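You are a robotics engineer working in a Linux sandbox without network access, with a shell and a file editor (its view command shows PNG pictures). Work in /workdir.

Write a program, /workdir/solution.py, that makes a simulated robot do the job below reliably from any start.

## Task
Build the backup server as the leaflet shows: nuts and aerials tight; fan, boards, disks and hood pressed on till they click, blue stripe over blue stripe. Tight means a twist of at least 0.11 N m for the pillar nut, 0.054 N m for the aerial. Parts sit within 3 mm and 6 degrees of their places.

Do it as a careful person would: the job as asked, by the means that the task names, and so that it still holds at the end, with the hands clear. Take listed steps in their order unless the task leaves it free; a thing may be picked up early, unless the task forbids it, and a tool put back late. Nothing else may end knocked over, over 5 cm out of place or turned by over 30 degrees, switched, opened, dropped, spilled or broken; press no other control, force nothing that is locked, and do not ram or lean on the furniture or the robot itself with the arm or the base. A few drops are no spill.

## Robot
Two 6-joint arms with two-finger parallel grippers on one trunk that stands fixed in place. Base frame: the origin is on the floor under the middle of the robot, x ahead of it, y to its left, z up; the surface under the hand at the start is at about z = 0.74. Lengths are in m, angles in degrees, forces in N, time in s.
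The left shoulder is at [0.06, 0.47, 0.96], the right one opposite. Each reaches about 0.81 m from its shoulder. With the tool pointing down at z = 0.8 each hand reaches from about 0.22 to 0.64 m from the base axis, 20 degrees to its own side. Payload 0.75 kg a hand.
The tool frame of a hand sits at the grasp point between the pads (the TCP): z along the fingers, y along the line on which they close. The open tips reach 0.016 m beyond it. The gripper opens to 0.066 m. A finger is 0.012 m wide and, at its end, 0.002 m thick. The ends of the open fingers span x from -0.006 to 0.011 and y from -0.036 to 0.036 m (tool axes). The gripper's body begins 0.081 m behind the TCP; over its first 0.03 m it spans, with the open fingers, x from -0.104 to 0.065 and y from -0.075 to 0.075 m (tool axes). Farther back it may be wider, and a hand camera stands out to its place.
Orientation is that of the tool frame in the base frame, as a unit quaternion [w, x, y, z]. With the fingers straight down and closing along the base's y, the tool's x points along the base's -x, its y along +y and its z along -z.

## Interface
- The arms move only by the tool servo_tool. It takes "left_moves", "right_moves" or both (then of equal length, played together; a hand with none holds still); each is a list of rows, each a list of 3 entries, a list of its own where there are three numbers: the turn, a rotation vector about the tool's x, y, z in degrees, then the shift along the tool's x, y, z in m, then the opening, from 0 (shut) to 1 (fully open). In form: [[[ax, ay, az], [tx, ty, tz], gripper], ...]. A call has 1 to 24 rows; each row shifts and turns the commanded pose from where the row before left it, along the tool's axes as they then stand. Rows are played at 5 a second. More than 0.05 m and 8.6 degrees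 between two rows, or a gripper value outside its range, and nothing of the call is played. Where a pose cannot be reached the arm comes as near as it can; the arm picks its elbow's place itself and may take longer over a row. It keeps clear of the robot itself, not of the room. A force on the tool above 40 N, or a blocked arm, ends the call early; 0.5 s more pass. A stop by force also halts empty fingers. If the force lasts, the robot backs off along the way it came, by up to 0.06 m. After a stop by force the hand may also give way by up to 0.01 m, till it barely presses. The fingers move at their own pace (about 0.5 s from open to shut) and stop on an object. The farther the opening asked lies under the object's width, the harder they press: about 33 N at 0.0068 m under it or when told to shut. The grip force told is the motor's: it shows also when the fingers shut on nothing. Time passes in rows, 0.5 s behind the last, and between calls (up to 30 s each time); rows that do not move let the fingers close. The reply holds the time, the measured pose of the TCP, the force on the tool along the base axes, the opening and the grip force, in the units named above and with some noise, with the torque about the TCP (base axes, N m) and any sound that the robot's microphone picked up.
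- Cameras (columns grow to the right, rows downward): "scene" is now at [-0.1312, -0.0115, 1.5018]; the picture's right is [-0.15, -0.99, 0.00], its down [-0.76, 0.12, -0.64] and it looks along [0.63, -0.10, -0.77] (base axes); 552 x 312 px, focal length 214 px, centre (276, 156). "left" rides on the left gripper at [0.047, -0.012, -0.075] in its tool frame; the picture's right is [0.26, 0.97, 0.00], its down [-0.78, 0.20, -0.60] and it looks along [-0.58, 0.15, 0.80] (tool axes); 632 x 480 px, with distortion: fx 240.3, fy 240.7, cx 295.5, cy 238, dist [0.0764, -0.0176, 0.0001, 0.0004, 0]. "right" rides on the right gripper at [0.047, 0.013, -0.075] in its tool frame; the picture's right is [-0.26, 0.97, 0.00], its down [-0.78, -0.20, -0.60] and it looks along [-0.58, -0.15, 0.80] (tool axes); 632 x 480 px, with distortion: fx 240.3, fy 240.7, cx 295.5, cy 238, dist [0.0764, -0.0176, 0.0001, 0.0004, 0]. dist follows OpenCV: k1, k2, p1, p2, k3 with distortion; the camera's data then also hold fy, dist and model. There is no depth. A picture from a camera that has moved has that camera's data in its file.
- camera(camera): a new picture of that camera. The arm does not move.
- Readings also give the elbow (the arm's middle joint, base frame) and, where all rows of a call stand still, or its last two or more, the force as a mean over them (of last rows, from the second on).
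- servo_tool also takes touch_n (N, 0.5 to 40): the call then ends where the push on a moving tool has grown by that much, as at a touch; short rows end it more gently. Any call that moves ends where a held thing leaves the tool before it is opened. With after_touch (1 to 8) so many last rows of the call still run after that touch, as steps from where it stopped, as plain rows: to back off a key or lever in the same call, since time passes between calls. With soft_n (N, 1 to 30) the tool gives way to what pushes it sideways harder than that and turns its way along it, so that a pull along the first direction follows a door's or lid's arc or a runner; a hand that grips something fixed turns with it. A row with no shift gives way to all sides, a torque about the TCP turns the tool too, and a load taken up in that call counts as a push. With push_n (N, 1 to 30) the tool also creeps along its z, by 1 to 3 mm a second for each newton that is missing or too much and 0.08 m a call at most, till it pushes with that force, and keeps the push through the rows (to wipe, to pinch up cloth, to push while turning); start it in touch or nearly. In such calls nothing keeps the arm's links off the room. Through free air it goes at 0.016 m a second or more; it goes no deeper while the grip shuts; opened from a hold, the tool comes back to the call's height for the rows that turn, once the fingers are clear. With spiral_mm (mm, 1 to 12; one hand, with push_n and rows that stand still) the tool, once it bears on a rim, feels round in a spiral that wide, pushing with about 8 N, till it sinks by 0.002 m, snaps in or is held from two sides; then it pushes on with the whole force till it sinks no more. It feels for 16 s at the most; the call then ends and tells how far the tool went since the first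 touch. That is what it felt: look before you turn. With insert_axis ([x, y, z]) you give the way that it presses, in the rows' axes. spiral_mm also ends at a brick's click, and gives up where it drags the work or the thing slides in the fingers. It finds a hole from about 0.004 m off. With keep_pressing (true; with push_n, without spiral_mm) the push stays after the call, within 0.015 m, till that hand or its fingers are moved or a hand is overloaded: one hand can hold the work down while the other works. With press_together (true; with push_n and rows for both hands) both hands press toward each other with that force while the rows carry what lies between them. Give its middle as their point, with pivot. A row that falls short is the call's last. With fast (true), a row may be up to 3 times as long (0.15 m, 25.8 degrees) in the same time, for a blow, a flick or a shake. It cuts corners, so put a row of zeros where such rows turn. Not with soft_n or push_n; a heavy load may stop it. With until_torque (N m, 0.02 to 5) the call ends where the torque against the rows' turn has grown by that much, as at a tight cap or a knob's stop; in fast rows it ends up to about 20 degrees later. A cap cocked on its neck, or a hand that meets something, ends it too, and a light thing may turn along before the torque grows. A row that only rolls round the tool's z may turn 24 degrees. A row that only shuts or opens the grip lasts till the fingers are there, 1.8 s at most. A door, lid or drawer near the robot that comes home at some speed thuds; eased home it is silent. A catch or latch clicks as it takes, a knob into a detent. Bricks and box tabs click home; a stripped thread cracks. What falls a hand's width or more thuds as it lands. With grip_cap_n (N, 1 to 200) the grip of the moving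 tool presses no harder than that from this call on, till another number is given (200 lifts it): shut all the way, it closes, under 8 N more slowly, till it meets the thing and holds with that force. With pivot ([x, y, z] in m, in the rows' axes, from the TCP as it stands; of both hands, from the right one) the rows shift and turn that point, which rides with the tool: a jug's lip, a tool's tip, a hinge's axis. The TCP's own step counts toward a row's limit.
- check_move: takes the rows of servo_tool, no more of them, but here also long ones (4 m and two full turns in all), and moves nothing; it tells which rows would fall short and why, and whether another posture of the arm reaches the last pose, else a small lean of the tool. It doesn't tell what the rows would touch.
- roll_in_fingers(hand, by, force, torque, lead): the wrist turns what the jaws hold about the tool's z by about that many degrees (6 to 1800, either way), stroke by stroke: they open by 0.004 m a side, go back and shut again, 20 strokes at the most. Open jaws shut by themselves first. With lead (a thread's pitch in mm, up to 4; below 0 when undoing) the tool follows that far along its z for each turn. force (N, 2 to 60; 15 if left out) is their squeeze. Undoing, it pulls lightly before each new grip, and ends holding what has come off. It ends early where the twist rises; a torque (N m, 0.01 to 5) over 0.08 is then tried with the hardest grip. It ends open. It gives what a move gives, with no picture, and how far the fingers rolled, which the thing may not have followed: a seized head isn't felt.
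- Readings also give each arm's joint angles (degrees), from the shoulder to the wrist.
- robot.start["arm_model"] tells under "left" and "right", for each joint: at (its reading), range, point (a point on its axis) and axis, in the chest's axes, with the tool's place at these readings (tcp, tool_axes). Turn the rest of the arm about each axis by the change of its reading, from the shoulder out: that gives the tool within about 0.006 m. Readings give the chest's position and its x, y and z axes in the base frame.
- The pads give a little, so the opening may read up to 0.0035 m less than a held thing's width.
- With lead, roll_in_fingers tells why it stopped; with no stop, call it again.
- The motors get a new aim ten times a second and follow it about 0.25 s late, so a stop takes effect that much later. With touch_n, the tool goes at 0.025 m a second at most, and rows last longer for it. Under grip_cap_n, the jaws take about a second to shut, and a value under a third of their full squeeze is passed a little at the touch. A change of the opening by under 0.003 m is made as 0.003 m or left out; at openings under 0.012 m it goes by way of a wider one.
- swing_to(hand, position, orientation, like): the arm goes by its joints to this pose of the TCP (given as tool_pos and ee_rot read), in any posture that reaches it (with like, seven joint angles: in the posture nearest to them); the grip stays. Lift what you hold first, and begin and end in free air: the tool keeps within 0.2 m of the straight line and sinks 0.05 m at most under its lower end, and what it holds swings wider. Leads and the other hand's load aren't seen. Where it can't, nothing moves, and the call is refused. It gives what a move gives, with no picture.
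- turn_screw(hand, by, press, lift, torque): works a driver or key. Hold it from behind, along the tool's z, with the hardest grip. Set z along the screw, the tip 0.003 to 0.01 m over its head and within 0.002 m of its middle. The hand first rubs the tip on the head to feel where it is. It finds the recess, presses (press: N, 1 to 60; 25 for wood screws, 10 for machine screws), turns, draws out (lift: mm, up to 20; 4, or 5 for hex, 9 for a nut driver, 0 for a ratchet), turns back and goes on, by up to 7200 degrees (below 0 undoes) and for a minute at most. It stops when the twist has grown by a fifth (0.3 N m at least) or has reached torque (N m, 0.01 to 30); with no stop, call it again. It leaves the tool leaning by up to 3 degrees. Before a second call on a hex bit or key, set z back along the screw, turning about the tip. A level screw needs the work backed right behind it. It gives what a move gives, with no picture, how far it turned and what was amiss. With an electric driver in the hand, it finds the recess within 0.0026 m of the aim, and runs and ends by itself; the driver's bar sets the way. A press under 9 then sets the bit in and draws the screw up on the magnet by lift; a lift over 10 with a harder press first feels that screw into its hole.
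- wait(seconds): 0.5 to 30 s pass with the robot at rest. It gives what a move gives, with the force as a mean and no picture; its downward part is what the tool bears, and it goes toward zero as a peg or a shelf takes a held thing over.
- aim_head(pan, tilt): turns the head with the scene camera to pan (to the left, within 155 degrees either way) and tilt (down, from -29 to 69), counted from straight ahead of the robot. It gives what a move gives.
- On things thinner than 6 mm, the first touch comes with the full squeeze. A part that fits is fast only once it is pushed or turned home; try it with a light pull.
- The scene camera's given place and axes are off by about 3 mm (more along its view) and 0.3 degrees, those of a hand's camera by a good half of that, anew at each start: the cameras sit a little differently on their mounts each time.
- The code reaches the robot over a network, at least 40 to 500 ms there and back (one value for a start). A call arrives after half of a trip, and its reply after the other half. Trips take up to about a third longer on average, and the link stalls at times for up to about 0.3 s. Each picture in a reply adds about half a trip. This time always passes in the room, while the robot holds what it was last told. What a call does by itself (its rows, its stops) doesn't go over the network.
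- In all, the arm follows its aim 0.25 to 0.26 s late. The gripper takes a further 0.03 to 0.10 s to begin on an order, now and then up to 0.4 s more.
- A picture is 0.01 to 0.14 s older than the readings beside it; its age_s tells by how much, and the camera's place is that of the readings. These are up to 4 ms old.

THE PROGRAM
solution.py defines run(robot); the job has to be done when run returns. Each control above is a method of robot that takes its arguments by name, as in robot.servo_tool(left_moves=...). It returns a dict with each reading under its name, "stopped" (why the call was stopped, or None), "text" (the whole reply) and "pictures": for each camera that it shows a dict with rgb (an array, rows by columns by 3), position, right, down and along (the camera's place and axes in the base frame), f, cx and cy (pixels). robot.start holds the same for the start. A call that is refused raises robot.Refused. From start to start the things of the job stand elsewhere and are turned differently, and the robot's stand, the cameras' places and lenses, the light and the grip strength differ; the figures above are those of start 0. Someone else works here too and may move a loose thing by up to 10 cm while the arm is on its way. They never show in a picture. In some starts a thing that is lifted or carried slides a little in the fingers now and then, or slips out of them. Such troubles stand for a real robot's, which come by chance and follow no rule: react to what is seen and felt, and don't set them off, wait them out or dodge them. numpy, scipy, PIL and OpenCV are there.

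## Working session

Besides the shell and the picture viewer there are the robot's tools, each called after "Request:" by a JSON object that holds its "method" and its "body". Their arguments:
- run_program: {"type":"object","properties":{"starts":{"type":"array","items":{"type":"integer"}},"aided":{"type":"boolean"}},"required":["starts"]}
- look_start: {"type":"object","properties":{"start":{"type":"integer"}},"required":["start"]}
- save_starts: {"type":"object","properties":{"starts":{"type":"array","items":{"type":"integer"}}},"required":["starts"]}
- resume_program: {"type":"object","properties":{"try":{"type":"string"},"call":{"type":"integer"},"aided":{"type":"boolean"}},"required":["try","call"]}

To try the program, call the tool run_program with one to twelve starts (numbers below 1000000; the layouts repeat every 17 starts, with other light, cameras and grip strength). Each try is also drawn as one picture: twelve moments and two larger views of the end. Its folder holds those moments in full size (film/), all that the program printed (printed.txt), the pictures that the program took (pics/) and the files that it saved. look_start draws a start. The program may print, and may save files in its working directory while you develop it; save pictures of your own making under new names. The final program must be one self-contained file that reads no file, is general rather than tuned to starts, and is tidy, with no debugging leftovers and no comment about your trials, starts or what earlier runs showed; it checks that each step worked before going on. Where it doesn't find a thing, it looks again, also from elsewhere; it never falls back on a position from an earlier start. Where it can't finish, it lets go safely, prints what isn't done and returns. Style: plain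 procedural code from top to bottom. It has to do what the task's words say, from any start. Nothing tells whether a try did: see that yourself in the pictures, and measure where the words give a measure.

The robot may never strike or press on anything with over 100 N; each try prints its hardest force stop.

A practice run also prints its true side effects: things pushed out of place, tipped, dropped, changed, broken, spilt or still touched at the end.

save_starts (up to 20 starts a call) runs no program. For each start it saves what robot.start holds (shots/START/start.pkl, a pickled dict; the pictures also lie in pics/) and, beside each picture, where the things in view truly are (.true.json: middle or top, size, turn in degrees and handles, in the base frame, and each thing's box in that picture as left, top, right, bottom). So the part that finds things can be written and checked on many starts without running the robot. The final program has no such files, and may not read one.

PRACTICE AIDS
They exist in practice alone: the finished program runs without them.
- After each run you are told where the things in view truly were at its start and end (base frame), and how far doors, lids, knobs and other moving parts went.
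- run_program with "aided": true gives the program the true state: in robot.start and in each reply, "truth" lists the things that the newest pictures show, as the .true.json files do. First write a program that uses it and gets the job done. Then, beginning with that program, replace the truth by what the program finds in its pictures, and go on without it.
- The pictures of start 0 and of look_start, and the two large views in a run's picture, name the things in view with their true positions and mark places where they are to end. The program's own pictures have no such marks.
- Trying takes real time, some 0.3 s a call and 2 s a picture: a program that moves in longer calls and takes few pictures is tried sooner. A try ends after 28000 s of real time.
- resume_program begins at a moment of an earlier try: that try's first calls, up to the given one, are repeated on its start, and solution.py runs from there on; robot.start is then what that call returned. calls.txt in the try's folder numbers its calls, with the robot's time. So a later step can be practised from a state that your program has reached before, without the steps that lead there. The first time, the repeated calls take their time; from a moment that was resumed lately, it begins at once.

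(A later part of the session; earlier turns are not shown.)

```bash
cd /workdir && cat src/50_grips.py src/55_case.py
```

```text
# ---------------------------------------------------------------- ways to hold the parts

LEANS = (0, -8, 8, -16, 16, -24, 24, -32, 32, -40, 40)


def pinch(point, axis, width, depth, leans=LEANS, cost=0.0, play=5, fits=32, tip=TIP):
    """Grips at a point of a part (mm) that close along an axis and lean about it, the tips `depth` beyond the point.

    With a lean of up to `fits` degrees, a grip also serves to fit the part.
    """
    grips = []
    for lean in leans:
        for side in SIDES:
            along = turn(axis, lean * DEG) @ (X if axis is Z else -Z)
            pads = frame(np.array([np.cross(side * axis, along), side * axis, along]).T, np.array(point) * MM)
            reach = depth - 4 * abs(np.sin(lean * DEG)) * (fits > 0)
            grips.append(dict(pads=pads, pose=pads @ frame(p=reach * MM * Z - tip), width=width * MM, lean=lean,
                              opening=min(width + 2 * play, 66) * MM, cost=cost, fits=abs(lean) <= fits and axis is not Z))
    return grips


GRIPS = {
    "processor": [grip for axis in (X, Y) for grip in pinch((0, 0, 2.5), axis, 38, 1.7, LEANS[:7])],
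    "heat sink": pinch((0, 0, 14), X, 46.2, 8) + pinch((0, 0, 18), X, 46.2, 4, cost=0.3, play=3),
    "fan": [grip for axis in (X, Y) for grip in pinch((0, 0, 7), axis, 46, 4.5)],
    "nut": (pinch((0, 0, 29), Y, 14.8, 5.5, (0,), fits=0, tip=TIP * Z)
            + pinch((0, 0, 28), Y, 14.8, 4, (-38, -44, -52, -67, -82, -97, -112, -127), fits=0)
            + pinch((0, 0, 28), Y, 14.8, 3, (-33, -44, -82, -120, -131), cost=0.3, play=11, fits=0)
            + pinch((0, 0, 28), Y, 14.8, 3, (-60, -82, -104), cost=0.3, play=2.5, fits=0)
            + pinch((0, 0, 14), Y, 9, 3, (-67, -82, -97), cost=0.3, play=4, fits=0)
            + pinch((0, 0, 12), Y, 9, 1, (-37, -52, -112, -127), cost=0.6, play=8, fits=0)
            + pinch((0, 0, 17), Z, 33.6, 2.5, (0,), cost=0.5, play=4, fits=0)
            + pinch((0, 0, 17), Z, 33.6, 0.5, (-45, -25, 25, 45), cost=0.8, fits=0)),
    "wireless card": pinch((0, 0, 25), Y, 4, 9, play=4),
    "memory": pinch((0, 0, 24), X, 4, 9, play=3.5),
    "disk": pinch((0, 0, 60), X, 10, 10, play=4),
    "hood": [grip for x in (0, -20, 20) for grip in pinch((x, 0, 96), Y, 14, 8, LEANS + (-48, 48), abs(x) / 50, fits=48)],
    "aerial": (pinch((0, 0, 68), Y, 9.3, 8, (0,), fits=0, tip=TIP * Z) + pinch((0, 0, 55), Y, 10, 8, (-20, -30, -40, -50), cost=0.3, fits=50)
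               + pinch((0, 0, 55), Y, 10, 2.5, (-45, -68, -92, -115), fits=0)),
    "case": (pinch((45, 0, 21.5), X, 15.8, 7, play=4) + pinch((13, 0, 16.5), X, 9.56, 3, cost=0.3)
             + pinch((77, 0, 23.5), X, 15.8, 6, cost=0.7, play=3.5) + pinch((-79, 0, 16.5), X, 9.56, 3, cost=1.5, play=3.5)
             + [grip for y in (-68.6, 68.6) for grip in pinch((0, y, 17.5), Y, 2, 4, cost=1.5, play=4)]
             + pinch((0, 0, 104.7), Y, 14, 8)),
}
WEIGHTS = {"hood": 2.0, "heat sink": 0.5, "disk": 0.8}
# How far over its seat a part has to be held before it goes down (mm).
HEADROOM = {"hood": 50, "disk": 22}


def spins(count):
    return spin(Z, np.arange(count) * 2 * np.pi / count)


def stances(name):
    """The poses that a part may be taken to have when it is gripped, and what each costs.

    A rod looks the same when it is spun, and a lying one swings into line between the closing pads.
    """
    pose = pose_of(name)
    if kind_of(name) not in RODS or holder_of(name):
        return pose[None], np.zeros(1)
    if abs(pose[2, 2]) > 0.9:
        return pose @ spins(24), np.zeros(24)
    pose = pose @ spin(Z, np.arctan2(pose[2, 1], pose[2, 0]) + np.pi)
    head = shift(*apply(pose, 0.65 * shape_of(name)["high"] * Z))
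    roll, skew = np.array([(roll, skew) for roll in (0, -11, 11, -22, 22) for skew in (0, -12, 12, -24, 24, -36, 36)]).T
    return head @ spin(Z, skew * DEG) @ inverse(head) @ pose @ spin(Z, roll * DEG), np.abs(roll) / 40 + np.abs(skew) / 40


def picking_costs(name):
    """The stances of a part where it is now, and the cost of each grip on each."""
    poses, extra = stances(name)
    if holder_of(name):
        return poses, np.array([[[0 if held_by(hand) == name and ARMS[hand]["grip"] is grip else np.inf
                                  for grip in GRIPS[kind_of(name)]] for hand in HANDS]])
    costs = grip_costs(name, poses) + extra[:, None, None]
    for i, grip in enumerate(GRIPS[kind_of(name)] if kind_of(name) in RODS else ()):
        fingers = np.einsum("sij,bj->sbi", inverse(pose_of(name)) @ poses @ grip["pose"], hand_points(grip["opening"]))
        costs[shape_gaps(shape_of(name), fingers[..., :3], 1).min(1) < 2 * MM, :, i] = np.inf
    return poses, costs


def hand_points(width):
    return hand_balls(width) * (1, 1, 1, 0) + (0, 0, 0, 1)


def seat_of(name):
    """Where a part belongs; where what takes it is not in place yet, where it will belong."""
    base, seat = SEATS[name]
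    return (pose_of(base) if base == "case" or in_place(base) else seat_of(base)) @ seat


def seat_turns(name):
    """The turns about its own axis with which a part fits its seat."""
    return spins({"heat sink": 2, "fan": 4, "nut": 24, "aerial": 24}.get(kind_of(name), 1))


def ease(hand, tools):
    """What it costs a hand to work at these poses: more when it leans or is near a limit, and endless beyond."""
    room = joint_room(readings_for(hand, tools))
    return np.where(room > 0, 0.9 * (1 - tools[..., 2, 2] ** 2) + 0.4 * np.maximum(1 - room / (12 * DEG), 0) ** 2, np.inf)


def grip_costs(name, poses, wanted=True, headroom=10):
    """The cost of each grip of each hand on a part at each of these poses; endless where it is not to be had."""
    grips = GRIPS[kind_of(name)]
    tools = poses[:, None] @ np.array([grip["pose"] for grip in grips])
    costs = np.stack([np.maximum(ease(hand, tools), ease(hand, above(tools, headroom * MM))) for hand in HANDS], 1)
    costs += [grip["cost"] for grip in grips] + np.where(wanted, 0, np.inf)
    for i, grip in enumerate(grips):
        balls = hand_balls(grip["opening"])
        live = np.flatnonzero(np.isfinite(costs[:, :, i]).any(1))
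        lowest = (tools[live, i, 2, :3] @ balls[:, :3].T - balls[:, 3]).min(1, initial=1) + tools[live, i, 2, 3]
        costs[live[lowest < TABLE_Z - 1.5 * MM], :, i] = np.inf
        live = live[lowest >= TABLE_Z - 1.5 * MM]
        gaps = clearance(tools[live, i], balls, [name], table=False, enough=4 * MM)
        costs[live, :, i] += np.where(gaps > -1 * MM, 0.5 * (1 - gaps / (4 * MM)) ** 2, np.inf)[:, None]
    return costs


def fitting_costs(name):
    kind = kind_of(name)
    return grip_costs(name, seat_of(name) @ seat_turns(name), [grip["fits"] for grip in GRIPS[kind]], HEADROOM.get(kind, 10))


# ---------------------------------------------------------------- planning a part's way to its seat

def room_map(but, overhang=0.0):
    """For each cell of the table, how far it is from the edges and from all things but these."""
    taken = np.any([covered(name, 0) for name in THINGS if name in NODES and not any(rides_on(name, b) for b in but)], axis=0)
    return np.minimum(SESSION["bare"] + overhang * (SESSION["bare"] > 0),
                      cv2.distanceTransform((~taken).astype(np.uint8), cv2.DIST_L2, 5) * CELL - CELL / 2)


def footprint_room(name, poses, room):
    """The least value of a map of the table under a thing, at each of these poses."""
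    shape = shape_of(name)
    steps = [np.linspace(low, high, 2 + int((high - low) / 0.022)) for low, high in zip(shape["low"], shape["high"])]
    steps[2] = steps[2][:1] if poses[..., 2, 2].min() > 0.99 else steps[2]
    least = np.full(poses.shape[:-2], np.inf)
    for point in np.stack(np.meshgrid(*steps), -1).reshape(-1, 3):
        cell = np.clip(np.round((poses[..., :2, :3] @ point + poses[..., :2, 3] - CELLS[0, 0]) / CELL), 0, np.array(room.shape) - 1)
        least = np.minimum(least, room[cell[..., 0].astype(int), cell[..., 1].astype(int)])
    return least


def resting_places(name, room):
    """Free places for a part, as poses by spot and by turn, and what each costs."""
    rests = [np.eye(4)] + ([LYING["nut"]] if kind_of(name) == "nut" else [])
    spots = CELLS[::4, ::4][room[::4, ::4] > 0.012]
    spots = spots[np.argsort(-np.minimum(footprint_room(name, frame(p=np.c_[spots, 0 * spots[:, 0]])[:, None] @ spins(8), room).max(1), 0.05)
                             + 0.1 * np.abs(spots[:, 1]))]
    chosen = []
    for spot in spots:
        if all(norm(spot - taken) > 0.02 + 0.1 * abs(spot[1]) for taken in chosen) and len(chosen) < 70:
            chosen.append(spot)
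    poses = np.array([shift(*spot, TABLE_Z) @ spins(24) @ rest for spot in chosen for rest in rests])
    gaps = footprint_room(name, poses, room)
    return poses, np.where(gaps > 0.008, 1 + 0.5 * np.maximum(1 - gaps / 0.03, 0) ** 2, np.inf)


def next_hop(name, fitting, room=None):
    """The first hop of the best way to the seat: the part's stance, the hand, the grip and where to leave it.

    That last is None where this grip serves to fit the part. With `room` given, the part is left within it in any case.
    """
    grips, fitting = GRIPS[kind_of(name)], fitting.min(0)
    starts, now = picking_costs(name)
    direct = togo = fitting + (0 if room is None else np.inf)
    if (now + togo).min() > 1.3 and kind_of(name) not in EDGE_ON:
        poses, tolls = resting_places(name, room_map([name]) if room is None else room)
        tolls += norm(poses[..., :2, 3] - pose_of(name)[:2, 3])
        spins_freely = (kind_of(name) in RODS) & (poses[:, :, 2, 2] > 0.9)
        wanted = np.isfinite(tolls).reshape(-1, 1, 1) & ([grip["cost"] == 0 or grip["fits"] for grip in grips] | np.isfinite(now).any((0, 1)))
        costs = grip_costs(name, poses.reshape(-1, 4, 4), wanted).reshape(*tolls.shape, *fitting.shape)
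        togo = fitting
        for _ in range(4):
            onward = np.minimum((costs + togo).min((2, 3)), np.inf if room is None else 9)
            onward = np.where(spins_freely, onward.min(1, keepdims=True), onward)
            via = (costs + (onward + tolls)[..., None, None]).reshape(-1, *fitting.shape)
            togo = np.minimum(fitting, via.min(0))
        togo = np.minimum(direct, via.min(0))
    if not np.isfinite((now + togo).min()):
        raise OutOfReach("no grip leads the " + name + " to its seat")
    stance, hand, grip = np.unravel_index((now + togo).argmin(), now.shape)
    target = None if togo[hand, grip] == direct[hand, grip] else poses.reshape(-1, 4, 4)[via[:, hand, grip].argmin()]
    return starts[stance], HANDS[hand], grips[grip], target


# ---------------------------------------------------------------- planning where the case is worked on

# What it costs to change the grip on a part by setting it down, and to slide the case once more.
HOP_TOLLS = {"aerial": 2.5, "hood": 30, "wireless card": 30, "memory": 30, "disk": 30}
SLIDE_TOLL = 0.8


def in_case(name):
    """A part's seat in the case's frame."""
    return np.eye(4) if name == "case" else in_case(SEATS[name][0]) @ SEATS[name][1]


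def reach_costs(poses, hand, tools):
    """For each pose of the case, how hard it is for a hand to reach the best of these poses over it."""
    wrists = [poses[:, :3, :3] @ apply(tool, -HAND_LENGTH * Z) + poses[:, :3, 3] for tool in tools]
    spare = 0.588 - norm(np.array(wrists) - SHOULDERS[hand]).min(0)
    return np.where(spare > 0, 0.5 * np.maximum(1 - spare / 0.025, 0) ** 2, 30)


def work_costs(poses, names):
    """For each pose of the case, how hard it is to fit these parts there, going by the arms' reach."""
    total = np.zeros(len(poses))
    for name in names:
        kind = kind_of(name)
        grips, seats = GRIPS[kind], above(in_case(name), HEADROOM.get(kind, 10) * MM) @ seat_turns(name)[::2 if kind in RODS else 1]
        now, toll = picking_costs(name)[1].min(0), HOP_TOLLS.get(kind, 1.2)
        now = np.minimum(now, np.minimum(toll + now.min(1, keepdims=True), toll + 1.3))
        total += np.min([now[h, i:i + 2].min() + 2 * np.sin(grips[i]["lean"] * DEG) ** 2 + reach_costs(poses, hand, seats @ grips[i]["pose"])
                         for i in range(0, len(grips), 2) if grips[i]["fits"] for h, hand in enumerate(HANDS)], axis=0)
        if kind == "aerial":
            total += np.min([reach_costs(poses, hand, seats[:1] @ grips[0]["pose"]) for hand in HANDS], axis=0)
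    return total


def movable_parts():
    """The small parts that lie loose on the table and are not hard to pick up."""
    return [name for name in SEATS if name not in LARGE and NODES[name]["parent"] is None and picking_costs(name)[1].min() < 1.5]


def plan_case_path(names, stay_toll=-SLIDE_TOLL):
    """The poses through which to slide the case to the best place for fitting these parts."""
    start, first, loose = pose_of("case"), (36, 28, 0), movable_parts()
    grid = np.stack(np.meshgrid(start[0, 3] + np.arange(-36, 17) * 0.008, start[1, 3] + np.arange(-28, 29) * 0.008,
                                heading(start) + np.arange(72) * 5 * DEG, indexing="ij"), -1)
    poses = frame(turn(Z, grid[..., 2]), np.concatenate([grid[..., :2], np.full_like(grid[..., 2:], TABLE_Z)], -1))
    gaps = footprint_room("case", poses, room_map(["case"] + loose + list(HANDS), 0.012))
    tolls = np.where(gaps >= np.clip(gaps[first], 0.001, 0.006), 0.03 + 0.2 * np.maximum(1 - gaps / 0.016, 0) ** 2, np.inf)
    tolls[[0, -1]] = tolls[:, [0, -1]] = np.inf
    in_way, free = np.zeros(tolls.shape), np.isfinite(tolls)
    for name in loose:
        in_way[free] += footprint_room("case", poses[free], np.where(covered(name, 0.016), 0.0, 1.0)) == 0
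    tolls += 0.02 * in_way
    spent, before = np.full(tolls.shape, np.inf), None
    spent[first] = 0
    moves = [(axis, way) for axis in range(3) for way in SIDES]
    while not np.array_equal(spent, before):
        before = spent
        for axis, way in moves:
            spent = np.minimum(spent, np.roll(spent, way, axis) + tolls * (1.5 if axis == 2 else 1))
    open_nodes = np.argwhere(np.isfinite(spent))
    index = tuple(open_nodes.T)
    scores = spent[index] + 0.7 * in_way[index] + 10 * np.minimum(tolls[index], 0.25) + work_costs(poses[index], names)
    scores += np.where(spent[index] == 0, stay_toll, max(stay_toll, 0) * (spent[index] < 0.1))
    path = [open_nodes[scores.argmin()]]
    while spent[tuple(path[0])] > 0:
        around = [(path[0] + way * np.eye(3, dtype=int)[axis]) % spent.shape for axis, way in moves]
        path.insert(0, min(around, key=lambda node: spent[tuple(node)]))
    path = grid[tuple(np.array(path).T)]
    path[:, 2] = np.unwrap(path[:, 2])
    for _ in range(6):
        path[1:-1] = (path[:-2] + 2 * path[1:-1] + path[2:]) / 4
    return np.array([flat(*node) for node in path])


def room_beside(path):
    """For each cell of the table, how far it is from the way of the case."""
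    swept = np.any([covered("case", 0, pose) for pose in path], axis=0)
    return cv2.distanceTransform((~swept).astype(np.uint8), cv2.DIST_L2, 5) * CELL


def fitting_costs_at(case, name):
    """The costs of fitting a part once the case stands at this pose."""
    here, NODES["case"]["pose"] = NODES["case"]["pose"], case
    costs = fitting_costs(name)
    NODES["case"]["pose"] = here
    return costs


def case_grip_costs(path):
    """The cost of each grip of each hand on the case along this path; endless where a fitted part is in the way."""
    grips, closed = GRIPS["case"], in_place("hood")
    free = [(grip["pads"][2, 3] > 0.1) == closed
            and clearance(pose_of("case") @ grip["pose"], hand_balls(grip["opening"]), table=False) > -1.5 * MM for grip in grips]
    costs = grip_costs("case", path, free) + [np.sin(grip["lean"] * DEG) ** 2 for grip in grips]
    return costs + np.array([[np.inf if held_by(hand) else 0] for hand in HANDS])
```

```bash
cd /workdir && cat src/60_handling.py src/45_looking.py; cat mock.py; cat exp/dev.py exp/fitlog.py
```

```text
# ---------------------------------------------------------------- taking and leaving

# The case is drawn with most of its weight taken off the table. The waist is soft, so its aim goes ahead.
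DRAWING_HEIGHT, WAIST_LEAD = 5 * MM, 4 * DEG


def reach_for(hand, pose):
    joints = readings_for(hand, pose)
    if joint_room(joints) < -4 * DEG:
        raise OutOfReach("a place is beyond the " + hand + " hand's reach")
    return joints


def holding(hand, pose):
    """The joint readings at which the held part has this pose."""
    return reach_for(hand, pose @ inverse(NODES[held_by(hand)]["pose"]))


def close_on(hand, name, grip):
    """Shuts the fingers, and breaks off if what they meet is not as wide as this grip should be."""
    set_width(hand, 0)
    if not max(0.2 * grip["width"], grip["width"] - 4.5 * MM) < ARMS[hand]["width"] < grip["width"] + 2.5 * MM:
        set_width(hand, max(grip["opening"], ARMS[hand]["width"] + 6 * MM))
        grip["cost"] += 0.3
        lose(name)


def roomy_opening(name, tool, grip):
    """The opening that keeps the fingers farthest from both the thing and its neighbours."""
    if name == "case" or abs(tool[2, 1]) > 0.05:
        return grip["opening"]
    widths = np.minimum(grip["opening"] + np.arange(0, 11, 2) * MM, FULL_WIDTH)
    return max(widths, key=lambda width: min(clearance(above(tool, 2 * MM), hand_balls(width), [name], table=False), (width - grip["width"]) / 2))


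def height_to_clear(name, tool, width):
    """How far the hand must be over its grip to be clear of everything, should it stray sideways."""
    heights = np.arange(15, 46, 3) * MM
    strays = frame(p=heights[:, None, None] * Z + 6 * MM * circle(6))
    clear = clearance(strays @ tool, hand_balls(width), table=False).min(1) > 5 * MM
    return heights[clear.argmax() if clear.any() else -1]


def pick(hand, name, stance, grip):
    """Closes the hand on a thing."""
    offset = inverse(pose_of(name)) @ stance
    tool = offset @ grip["pose"]
    opening = roomy_opening(name, pose_of(name) @ tool, grip)
    height = height_to_clear(name, pose_of(name) @ tool, opening)
    park(other(hand))
    set_width(hand, opening)
    travel(hand, raised(hand, reach_for(hand, pose_of(name) @ tool), height + 0.025))
    loosen(root_of(name), creep(0.5, 0.3))
    look_round(look(hand, name), root_of(name))
    move(hand, [raised(hand, reach_for(hand, pose_of(name) @ tool), height)], 8 * MM)
    look(hand, name)
    goal = reach_for(hand, pose_of(name) @ tool)
    settle(hand, raised(hand, goal, height), 2.5 * MM)
    move(hand, [goal], 6 * MM, free=False)
    if norm(jacobian(hand, goal)[:3] @ (goal - ARMS[hand]["joints"])) > 7 * MM:
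        raise Trouble("the fingers do not get round the " + name)
    settle(hand, goal, 0.9 * MM if kind_of(name) in RODS else 1.3 * MM)
    close_on(hand, name, grip)
    reframe(name, offset)
    attach(name, hand)
    loosen(name, spread_about(grip["pads"], (0.7, 1.5, 0.7), 2.0))
    insist(hand, name, inverse(grip["pose"]), spread_about(grip["pads"], (30, 0.15, 30), (0.5, 60, 0.5)))
    ARMS[hand].update(grip=grip, load=WEIGHTS.get(kind_of(name), 0.0))
    SESSION["taken"].add(name)
    SESSION["dim"].discard(name)


def on_table(name, shifts):
    """Takes in that a thing stands flat on the table."""
    pose = pose_of(name)
    insist(None, name, flat(pose[0, 3], pose[1, 3], heading(pose)), spread((300, 300, shifts), (0.1, 0.1, 300)))


def let_go(hand, parent):
    """Opens the hand and leaves the part with this parent."""
    relax(hand)
    attach(held_by(hand), parent)
    ARMS[hand]["load"] = 0.0
    set_width(hand, ARMS[hand]["grip"]["opening"])


def put(hand, target):
    """Sets the held part down on the table."""
    name = held_by(hand)
    travel(hand, raised(hand, holding(hand, target), 0.03))
    look_round(look(hand))
    goal = holding(hand, above(target, 4 * MM))
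    move(hand, [goal], 6 * MM)
    settle(hand, goal, 1.5 * MM)
    glide(hand, holding(hand, above(target, -2 * MM)), 6)
    let_go(hand, None)
    loosen(name, spread(1.5, 3))
    if target[2, 2] > 0.99:
        on_table(name, 0.3)
    rise(hand, 0.04)
    look(hand, name)


def square_up(hand):
    """Presses the lower edge of the held card on the table. That sets it level and tells how far it has slid."""
    name = held_by(hand)
    poses, tolls = (v.reshape(-1, *v.shape[2:]) for v in resting_places(name, room_map([name])))
    costs = grip_costs(name, poses, [grip is ARMS[hand]["grip"] for grip in GRIPS[kind_of(name)]])[:, HANDS.index(hand)].min(1)
    target = poses[(costs + tolls + norm(poses[:, :2, 3] - pose_of(name)[:2, 3])).argmin()]
    travel(hand, raised(hand, holding(hand, target), 0.025))
    for height in np.arange(15, -6, -5) * MM:
        if pose_of(name)[2, 3] - TABLE_Z < height + 8 * MM or height > 14 * MM:
            glide(hand, holding(hand, above(target, height)), 3)
    for force in (12, 12, 2):
        glide(hand, holding(hand, above(target, pose_of(name)[2, 3] - TABLE_Z)), 2, force)
    loosen(name, spread((0.1, 0.1, 10), 0.1))
    insist(None, name, above(pose_of(name), TABLE_Z - pose_of(name)[2, 3]), spread((300, 300, 0.3), 300))


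def release_case(hand):
    """Lets the case down where it is."""
    pose = pose_of("case")
    ARMS[hand]["load"] = 0.0
    glide(hand, readings_for(hand, flat(pose[0, 3], pose[1, 3], heading(pose)) @ ARMS[hand]["grip"]["pose"]), 6)
    let_go(hand, None)
    loosen("case", spread(3.0, 2.5))
    on_table("case", 0.2)
    rise(hand, 0.05)
    look(hand, "case")


def draw_case(path):
    """Draws the case along these poses, as far as one hold allows. Gives the rest of the path."""
    gain = np.arange(len(path))[:, None, None] - 8 * np.maximum.accumulate(case_grip_costs(path), 0)
    if not np.isfinite(gain[1:].max()):
        raise Trouble("the case is out of reach")
    last, h, g = np.unravel_index(gain[1:].argmax(), gain[1:].shape)
    hand, grip, ahead = HANDS[h], GRIPS["case"][g], np.zeros(6)
    pick(hand, "case", pose_of("case"), grip)
    ARMS[hand]["load"] = 5.0 if abs(grip["pads"][:2, 3]).max() < 0.05 else 3.0
    for step in list(range(3, last - 1, 5)) + [last + 1] * 2:
        goal = readings_for(hand, above(path[step], DRAWING_HEIGHT) @ grip["pose"])
        glide(hand, goal + ahead, 8)
        loosen("case", spread_about(grip["pads"], 1.5, 2.5))
        look(hand, "case")
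        ahead[0] = np.clip(ahead[0] + 0.7 * (goal - ARMS[hand]["joints"])[0], -WAIST_LEAD, WAIST_LEAD)
        if norm(path[step][:3, 3] - pose_of("case")[:3, 3]) > 0.05:
            grip["cost"] += 0.3
            release_case(hand)
            return None
    release_case(hand)
    return path[last + 1:]


# ---------------------------------------------------------------- looking

def take_view(hand):
    view = make_view(listen(SESSION["robot"].camera(camera=hand))["pictures"][hand])
    view.update(hand=hand, width=ARMS[hand]["width"], joints=joints_for(hand, view["told"] @ inverse(MOUNTS[hand])))
    ARMS[hand]["joints"] = view["joints"]
    stand_at(hand, view["joints"])
    return view


def recall(view):
    """Puts the hand, in thought, where it was when it took this view."""
    stand_at(view["hand"], view["joints"])
    return view


def back_to_now():
    for hand in HANDS:
        stand_at(hand, ARMS[hand]["joints"])


def fingers_of(hand, width):
    return [(FINGERS[side], pose_of(hand) @ shift(y=side * width / 2)) for side in SIDES]


def bodies_before(hand, but=None):
    """All known things, and the other hand if it is at work, with their poses."""
    worker = other(hand)
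    return ([(shape_of(name), pose_of(name)) for name in THINGS if name in NODES and name != but]
            + (fingers_of(worker, ARMS[worker]["width"]) + [(HAND_BODY, pose_of(worker))] if held_by(worker) else []))


def bodies_in(view, but=None):
    """The hand's own fingers and all that is before them, with their poses in the camera's frame."""
    eye = inverse(pose_of(view["hand"] + " camera"))
    return [(shape, eye @ pose) for shape, pose in fingers_of(view["hand"], view["width"]) + bodies_before(view["hand"], but)]


def take_in(view, name, fit, floor):
    """Lets the filter learn from a fit, but never more than `floor` allows."""
    soften = np.linalg.inv(np.eye(6) + fit["told"] @ floor)
    learn(view["hand"] + " camera", name, soften @ fit["told"], soften @ (fit["told"] + fit["trust"]) @ fit["twist"])


def finger_edges(view, pose):
    """Points on those outlines of the two fingers that stand dark against what lies behind them."""
    tip, heel = np.array([8.54, 0.05, 16.66]), np.array([-1.85, 0.05, 16.66])
    lines = ((tip, heel, np.linspace(0.25, 0.75, 5)), (heel, np.array([-23.14, 5.72, -45]), np.linspace(0.04, 0.85, 30)),
             (tip, np.array([19.95, 30.21, -45]), np.linspace(0.04, 0.45, 30)))
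    points = np.vstack([a + np.outer(shares, b - a) for a, b, shares in lines]) * MM + Y * view["width"] / 2
    steps = np.vstack([np.tile(unit(b - a), (len(shares), 1)) for a, b, shares in lines]) * MM
    points, steps, inside = (np.vstack([v * (1, side, 1) for side in SIDES]) for v in (points, steps, 0 * points + points.mean(0)))
    edges = dict(points=points, steps=steps, signed=np.ones(len(points), bool))
    pixels, normals = edge_pixels(view, edges, pose)
    outward = np.sign(((pixels - project(view, apply(pose, inside))) * normals).sum(1))
    return dict(edges, change=np.outer(outward, (150.0, 150, 150)))


def look_at_fingers(view):
    """The empty fingers tell how the camera sits on its mount."""
    hand = view["hand"]
    pose, doubt = between(hand + " camera", hand), doubt_between(hand + " camera", hand)
    edges, trust = finger_edges(view, pose), np.linalg.inv(doubt)
    twist, told, share = settle_twist(view, edges, pose, likely_twists(view, edges, pose, doubt, 1)[0], trust, 3)
    if share > 0.5:
        take_in(view, hand, dict(twist=twist, told=told, trust=trust), spread(0.3, 0.3))


def calibrate(views):
    """Looks at each hand's fingers before the brightest background that its views offer."""
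    for hand in HANDS:
        own = [view for view in views if view["hand"] == hand]
        merged = dict(own[-1], image=np.max([view["image"] for view in own], axis=0))
        merged.pop("slopes", None)
        look_at_fingers(recall(merged))


def fit_thing(view, name, extra=0):
    camera = view["hand"] + " camera"
    doubt = doubt_between(camera, name) + spread(0.05, 0.05) + extra
    return fit_shape(view, shape_of(name), between(camera, name), doubt, bodies_in(view, name), pose_of(camera)[2, :3])


def notice(view, name, shifted=np.zeros((6, 6)), mover=None):
    """Looks for a thing where it should be, or within the doubt `shifted` by which it or `mover` may have gone.

    True if it is there, False if not, None if this view cannot tell.
    """
    fit = fit_thing(view, name, shifted)
    if fit is None:
        return None
    if fit["share"] < (0.42 if shifted.any() else 0.33) or fit["surprise"] > 6:
        return False
    shape = shape_of(name)
    loosen(mover or name, shifted)
    take_in(view, name, fit, spread_about(frame(p=fit["edges"]["points"].mean(0)), 0.12, 0.012 / norm(shape["high"] - shape["low"])))
    return True


def face_of(name):
    """What shows of a thing: of the closed case, that is the hood."""
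    return "hood" if name == "case" and in_place("hood") else name


def creep(shifts, turns):
    """The doubt that comes of a thing sliding on the table."""
    return spread((shifts, shifts, 0.1), (0.1, 0.1, turns))


def slip(hand, shifts, turns):
    """The doubt that comes of the held part sliding between the pads."""
    return spread_about(ARMS[hand]["grip"]["pads"], (shifts, 0.03, shifts), (0.1, turns, 0.1))


def shown(view, name):
    """How large a thing stands in a view, counting only what is not hidden."""
    eye, shape = inverse(pose_of(recall(view)["hand"] + " camera")), shape_of(name)
    probes = np.array([(x, y, 0.8) for x in np.linspace(0, 1, 4) for y in np.linspace(0, 1, 4)])
    points = apply(eye @ pose_of(name), shape["low"] + (shape["high"] - shape["low"]) * probes)
    clear = in_picture(view, project(view, points)) & (points[:, 2] > 0.02)
    others = bodies_in(view, name)[:len(FINGERS) if name in HOLDERS else None]
    clear &= cast(points / points[:, 2:], others, eye[:3, 2])[0] > points[:, 2]
    return clear.mean() ** 2 * max(-unit(points.mean(0)) @ eye[:3, 2], 0) / norm(points.mean(0))


def make_sure(view, name):
    """Learns from a view where a thing is, and what it rides on. Breaks off if they are gone."""
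    root = root_of(name)
    seen = [notice(view, thing) for thing in dict.fromkeys((face_of(root), face_of(name)))]
    if False in seen and True not in seen and not any(notice(view, face_of(root), creep(*far), root) for far in ((3, 2), (8, 4))):
        lose(root)


def look(hand, *names):
    """Takes a picture and learns from it where the held part and these things are."""
    view, held = take_view(hand), held_by(hand)
    if held is None:
        look_at_fingers(view)
    elif kind_of(held) not in EDGE_ON:
        loosen(held, slip(hand, 0.25, 0.4))
        if notice(view, held) is False:
            notice(view, held, slip(hand, 4, 9))
    for name in names:
        make_sure(view, name)
    return view


def look_round(view, but=None):
    """Checks that the other things in plain view are still in their places."""
    for name in THINGS:
        if name in NODES and NODES[name]["parent"] is None and name not in SESSION["dim"] | {but}:
            if shown(view, face_of(name)) > 3:
                make_sure(view, name)
exec(open('/workdir/dev.py').read())
for _f in sorted(glob.glob('/workdir/src/[4-9]*.py')): exec(compile(open(_f).read(),_f,'exec'))
import time, copy
exec(open('t_plan.py').read().split("def picture")[1].split("def simulate")[0].join(["def picture",""]))
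GRIP0={k:[g['cost'] for g in v] for k,v in GRIPS.items()}
ST={}
def lead(h,j,w): return np.zeros(6)
def yielding(h,j,w): ST['force']=-w[2]; return np.zeros(6)
def hold_still(h): pass
def ctx():
    import inspect
    return '/'.join(f.function for f in inspect.stack()[2:7][::-1] if f.function not in('send','move','glide','g'))
def play(hand,rows,aim):
    ST['calls']+=(len(rows)+23)//24; ST['rows']+=len(rows); a=ARMS[hand]; T=tool_pose(hand,a['aim']); P=[]
    for r in rows: T=T@from_twist(np.r_[r[1],np.array(r[0])*DEG]); P.append(T)
    Q=joints_for(hand,np.array(P)); Q[:,5]=np.clip(Q[:,5],-3.2,3.2); room=joint_room(Q).min()
    if room<-3*DEG: ST['warn'].append('limit %.0f j%d %s %s'%(room/DEG,np.minimum(Q-JOINT_LOW,JOINT_HIGH-Q).min(0).argmin()+1,ST['name'],ctx()))
    if a['opening']>0: a['width']=a['opening']*FULL_WIDTH
    c=ctx(); free=any(w in c for w in('travel','park'))
    gap=clearance(true_poses(hand,Q),moving_balls(hand) if free else hand_balls(a['width']),[hand]+([ST.get('pick')] if a['opening']==0 and not held_by(hand) else []))
    if gap.min()<-1.5*MM and not(free and gap[0]<0): ST['warn'].append('gap %.1f %s %s'%(gap.min()/MM,ST['name'],c))
    a['aim']=aim; a['joints']=aim.copy(); stand_at(hand,a['joints'])
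    if ST.pop('force',0)>13: SESSION['heard']='snap'
def close_on(h,n,g): ST['pick']=n; ARMS[h]['width']=g['width']-1.2*MM; set_width(h,0); ST['grips']+=1
def look(h,*n): ST['calls']+=1; ST['looks']+=1
def look_round(*a): pass
def caught(h,s): ST["calls"]+=2; return True
def notice(*a,**k): return None
def twist_on(h): return 0.06*np.sign(ARMS[h]['joints'][5]+2.6) if ST['grips']<8 else 0.25*np.sign(ARMS[h]['joints'][5]+2.6)*(ARMS[h]['opening']==0)
def first_survey(): pass
def wake_arms(r): pass
def print(*a,**k): ST['out'].append('{'+' '.join(map(str,a))+'}')
_pick,_put,_slide,_fit,_enter=pick,put,draw_case,fit,enter
def pick(h,n,s,g):
    ST['out'].append('%s:%s%d%s'%(n[:4],h[0],g['lean'],'@%d'%(g['pads'][0,3]*1000) if n=='case' else '')); _pick(h,n,s,g)
def put(h,T): ST['ex'].append((held_by(h),T,(255,0,255))); ST['out'].append('v'); _put(h,T)
def draw_case(p):
    r=_slide(p); T=pose_of('case'); ST['ex'].append(('case',T,(0,160,0))); ST['out'].append('->%.2f,%.2f,%d'%(*T[:2,3],heading(T)/DEG)); return r
def fit(n): ST['name']=n; _fit(n)
def enter(h,s):
    ST['grips']=0; r=_enter(h,s)
    if WATCH and kind_of(held_by(h)) in EDGE_ON: square_up(h); line_up(h,s,0.02)
    return r
_side=side_view
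def side_view(h):
    r=_side(h)
    if r is None: ST['out'].append('NOWATCH')
    return r
WATCH=os.environ.get('WATCH')
class R: Refused=KeyboardInterrupt
def loadw(s):
    n,d,S=pickle.load(open(f'/tmp/world{s}.pkl','rb')); NODES.clear(); NODES.update(n); DOUBT[:]=d; SESSION.update(S,robot=R,heard='',astray=set(),dim=set(),taken=set())
    for k,v in GRIPS.items():
        for g,c in zip(v,GRIP0[k]): g['cost']=c
    for h in HANDS:
        q=joints_for(h,frame(DOWN,(0.28,SHOULDERS[h][1],1.04))); ARMS[h]=dict(opening=1.0,load=0.0,slack=np.zeros((2,6)),drift=np.zeros(6),joints=q,aim=q,width=0.066); stand_at(h,q)
def simulate(s):
    loadw(s); base=pickle.dumps(NODES); ST.update(calls=0,rows=0,looks=0,warn=[],out=[],ex=[],name='',grips=0); t0=time.time()
    run(R)
    sys.stdout.write('%d %s | calls %d rows %d est %.0fs cpu %.0f\n'%(s,' '.join(ST['out']).replace('wire:l0 memo:l0 memo:l0 disk:l0 disk:l0','cards').replace('{The server is built.}','OK'),ST['calls'],ST['rows'],ST['calls']*0.8+ST['rows']*0.2,time.time()-t0))
    for w in list(dict.fromkeys(ST['warn']))[:6]: sys.stdout.write('      '+w+'\n')
    sys.stdout.flush(); NODES.clear(); NODES.update(pickle.loads(base)); return picture(ST['ex'],str(s))
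if __name__=='__main__':
    for s in map(int,sys.argv[1:]): cv2.imwrite(f'/tmp/plan{s}.png',simulate(s))
# ---- development harness (not part of the final program)
import pickle, time, os
_LOG=[None]; _N=[0]; _TRUTH={}
KIND={'server case':'case','server hood':'hood','slotted holder':'card holder','peg holder':'peg holder','cooling fan':'fan','pillar nut':'nut','heat sink':'heat sink','processor':'processor','aerial':'aerial','hard disk':'disk','memory module':'memory','wireless card':'wireless card'}
np.set_printoptions(precision=2,suppress=True,linewidth=200)
def log(*a):
    if _LOG[0] is None: _LOG[0]=open('log.txt','a')
    _LOG[0].write(' '.join(map(str,('[%d]'%_N[0],)+a))+'\n'); _LOG[0].flush()
def say(*a): log(*a); print(*a)
def tw(T): t=to_twist(T); return np.round(np.r_[t[:3]/MM,t[3:]/DEG],1)
class Spy:
    def __init__(s,r): s.r=r; s.start=r.start; s.Refused=r.Refused
    def __getattr__(s,k):
        def f(**kw):
            _N[0]+=1; rep=getattr(s.r,k)(**kw)
            if rep.get('truth') is not None and rep.get('pictures'): _TRUTH['now']=rep['truth']
            lines=[l for l in rep.get('text','').replace('. ','.\n').split('\n') if any(w in l.lower() for w in ('click','snap','thud','crack','sound','heard','left the','slid','slip'))]
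            if rep.get('stopped') or lines: log('   <%s>'%k,rep.get('stopped'),lines)
            return rep
        return f
def save(tag):
    pickle.dump((NODES,DOUBT,ARMS,{k:v for k,v in SESSION.items() if k!='robot'},_N[0]),open('ck_%s.pkl'%tag.replace(' ','_'),'wb')); log('CHECKPOINT',tag,'call',_N[0])
def load(robot,path):
    n,d,a,s,c=pickle.load(open(path,'rb')); NODES.update(n); DOUBT[:]=d; ARMS.update(a)
    for h in HANDS:
        ARMS[h].setdefault('drift',np.zeros(6))
        if held_by(h): ARMS[h]['grip']=next(g for g in GRIPS[kind_of(held_by(h))] if np.allclose(g['pose'],ARMS[h]['grip']['pose']))
    pass; SESSION.update(dict(astray=set(),dim=set(),taken=set()),**s); SESSION.update(robot=Spy(robot),heard=""); _N[0]=c
def truth(name):
    ts=[t for t in _TRUTH.get('now',[]) if KIND.get(t['name'])==kind_of(name)]
    if not ts or name not in NODES: return None
    c=apply(pose_of(name),(shape_of(name)['low']+shape_of(name)['high'])/2); t=min(ts,key=lambda t:norm(t['centre']-c))
    return 'true %s yaw %s tilt %s est-true %s'%(t['centre'],t['yaw'],t['tilt'],np.round((c-t['centre'])/MM,0))
_notice=notice; _take_view=take_view; _fit_thing=fit_thing; _LAST={}
def fit_thing(view,name,*a,**k):
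    _LAST['fit']=f=_fit_thing(view,name,*a,**k); return f
def notice(view,name,*a,**k):
    r=_notice(view,name,*a,**k); f=_LAST['fit']
    if view.get('call')==_N[0] and not SESSION.get('quiet'):
        log('   see',name,r,f and 'share %.2f n %d surprise %.1f %s'%(f['share'],len(f['edges']['points']),f['surprise'],np.round(np.r_[f['twist'][:3]/MM,f['twist'][3:]/DEG],1)))
        if f:
            im=view.setdefault('drawn',cv2.resize(view['rgb'][...,::-1],None,fx=2,fy=2,interpolation=cv2.INTER_CUBIC)); e=f['edges']
            for p,w in zip(project(view,apply(f['pose'],e['points'])),edge_misfit(view,e,f['pose'],1.0)[1]):
                cv2.circle(im,tuple(int(v) for v in np.round((p+0.5)*16-4)),8,(0,255,0) if w>0.3 else (255,0,255),-1,cv2.LINE_AA,3)
            cv2.imwrite('see_%04d.jpg'%_N[0],im)
    return r
def take_view(hand):
    v=_take_view(hand); v['call']=_N[0]; return v
def state(h): a=ARMS[h]; return 'F %s T %s w %.1f sq %.0f'%(a['force'],a['torque'],a['width']/MM,a['squeeze'])
def _wrap(fname,after=None):
    f=globals()[fname]
    def g(*a,**k):
        d=lambda x: x if isinstance(x,str) else ('lean %s w %.0f at %s'%(x['lean'],x['width']/MM,np.round(x['pads'][:3,3]/MM)) if isinstance(x,dict) else (np.round(np.r_[x[:3,3]/MM,heading(x)/DEG,np.arccos(np.clip(x[2,2],-1,1))/DEG]).astype(int) if getattr(x,'shape',0)==(4,4) else (x if np.isscalar(x) else '.')))
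        log(fname,*[d(x) for x in a]); t=time.time(); r=f(*a,**k)
        if after: log('  ',fname,'done %.0fs'%(time.time()-t),after(*a))
        return r
    globals()[fname]=g
_wrap('pick',lambda h,n,*a:(state(h),tw(NODES[n]['pose']@ARMS[h]['grip']['pose'])))
_wrap('put',lambda h,*a:state(h)); _wrap('let_go',lambda h,*a:state(h)); _wrap('plan_case_path',lambda *a:''); _wrap('next_hop',lambda *a:'')
def rel(n,seat): t=off_seat(n,seat); return np.round(np.r_[t[:3]/MM,t[3:]/DEG],1)
def inhand(h): return tw(NODES[held_by(h)]['pose']@ARMS[h]['grip']['pose']) if held_by(h) else None
_roll=roll
def roll(h,angle,*a):
    r=_roll(h,angle,*a); log('     roll %.0f twist %.2f w %.1f'%(angle/DEG,twist_on(h),ARMS[h]['width']/MM)); return r
_push=push_down
def push_down(h,seat,height,force,*a):
    r=_push(h,seat,height,force,*a); n=held_by(h); log('     push to %.1f %dN ->'%(height/MM,force),rel(n,SEATS[n][1])[:3],np.round(r[3:]/DEG,1),state(h)); return r
_watch=watch
def watch(h):
    n=held_by(h); a=rel(n,SEATS[n][1]); _watch(h); log('   WATCH',n,a,'->',rel(n,SEATS[n][1]))
_wrap('square_up',lambda h:inhand(h)); _wrap('start_thread',lambda h,s:state(h)); _wrap('take_again',lambda h,n,*a:(state(h),np.round(between(h,n)[:3,3]/MM,1),truth(n)))
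_wrap('line_up',lambda h,*a:inhand(h)); _wrap('find',lambda n:(np.round(pose_of(n)[:3,3]/MM),truth(n))); _wrap('lose'); _wrap('set_down'); _wrap('step_back')
_wrap('draw_case',lambda p:(tw(inverse(pose_of('case'))@p[-1]),truth('case')))
_look=look
def look(h,*n):
    v=_look(h,*n); k=held_by(h)
    if k=='case': T=pose_of(k); log('     carrying',np.round(np.r_[T[:3,3]/MM,heading(T)/DEG,T[2,:2]/DEG],1),inhand(h),'load %.1f'%ARMS[h]['load'],state(h),truth(k))
    elif k: log('     held',k,inhand(h),truth(k))
    return v
_move=move; MOVES=[]
def move(h,stops,pace=0.03,free=True):
    import inspect
    q0=ARMS[h]['joints'].copy(); sl=ARMS[h]['slack'].copy(); _move(h,stops,pace,free); a=ARMS[h]
    e=jacobian(h,stops[-1])[:3]@(a['joints']-stops[-1])
    with open('moves.pkl','ab') as f: pickle.dump(dict(n=_N[0],hand=h,start=([q0]+stops)[-2],q0=q0,goal=stops[-1],aim=a['aim'].copy(),got=a['joints'].copy(),slack=sl,load=a['load'],wrench=on_part(h,stops[-1],a['load']*Z),held=held_by(h),free=free,pace=pace,by=inspect.stack()[1].function),f)
_build_in=build_in
def build_in(n):
    t=time.time(); c=_N[0]; r=_build_in(n); log('BUILT',n,r,'calls',_N[0]-c,'real %.0f'%(time.time()-t),truth(n)); save('done '+n); return r
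_print=print
_SET=[0]; MAXSET=[8]
def print(*a):
    log('PRINT',*a); _print('[%d]'%_N[0],*a)
    if str(a[0]).startswith('Setback'):
        _SET[0]+=1; save('setback%d'%_SET[0])
        if _SET[0]>=MAXSET[0]: raise RuntimeError('too many setbacks')
def say(*a): print(*a)
_wake=wake_arms
def wake_arms(r): _wake(Spy(r))
_survey=first_survey
def first_survey(): _survey(); save('survey')
```

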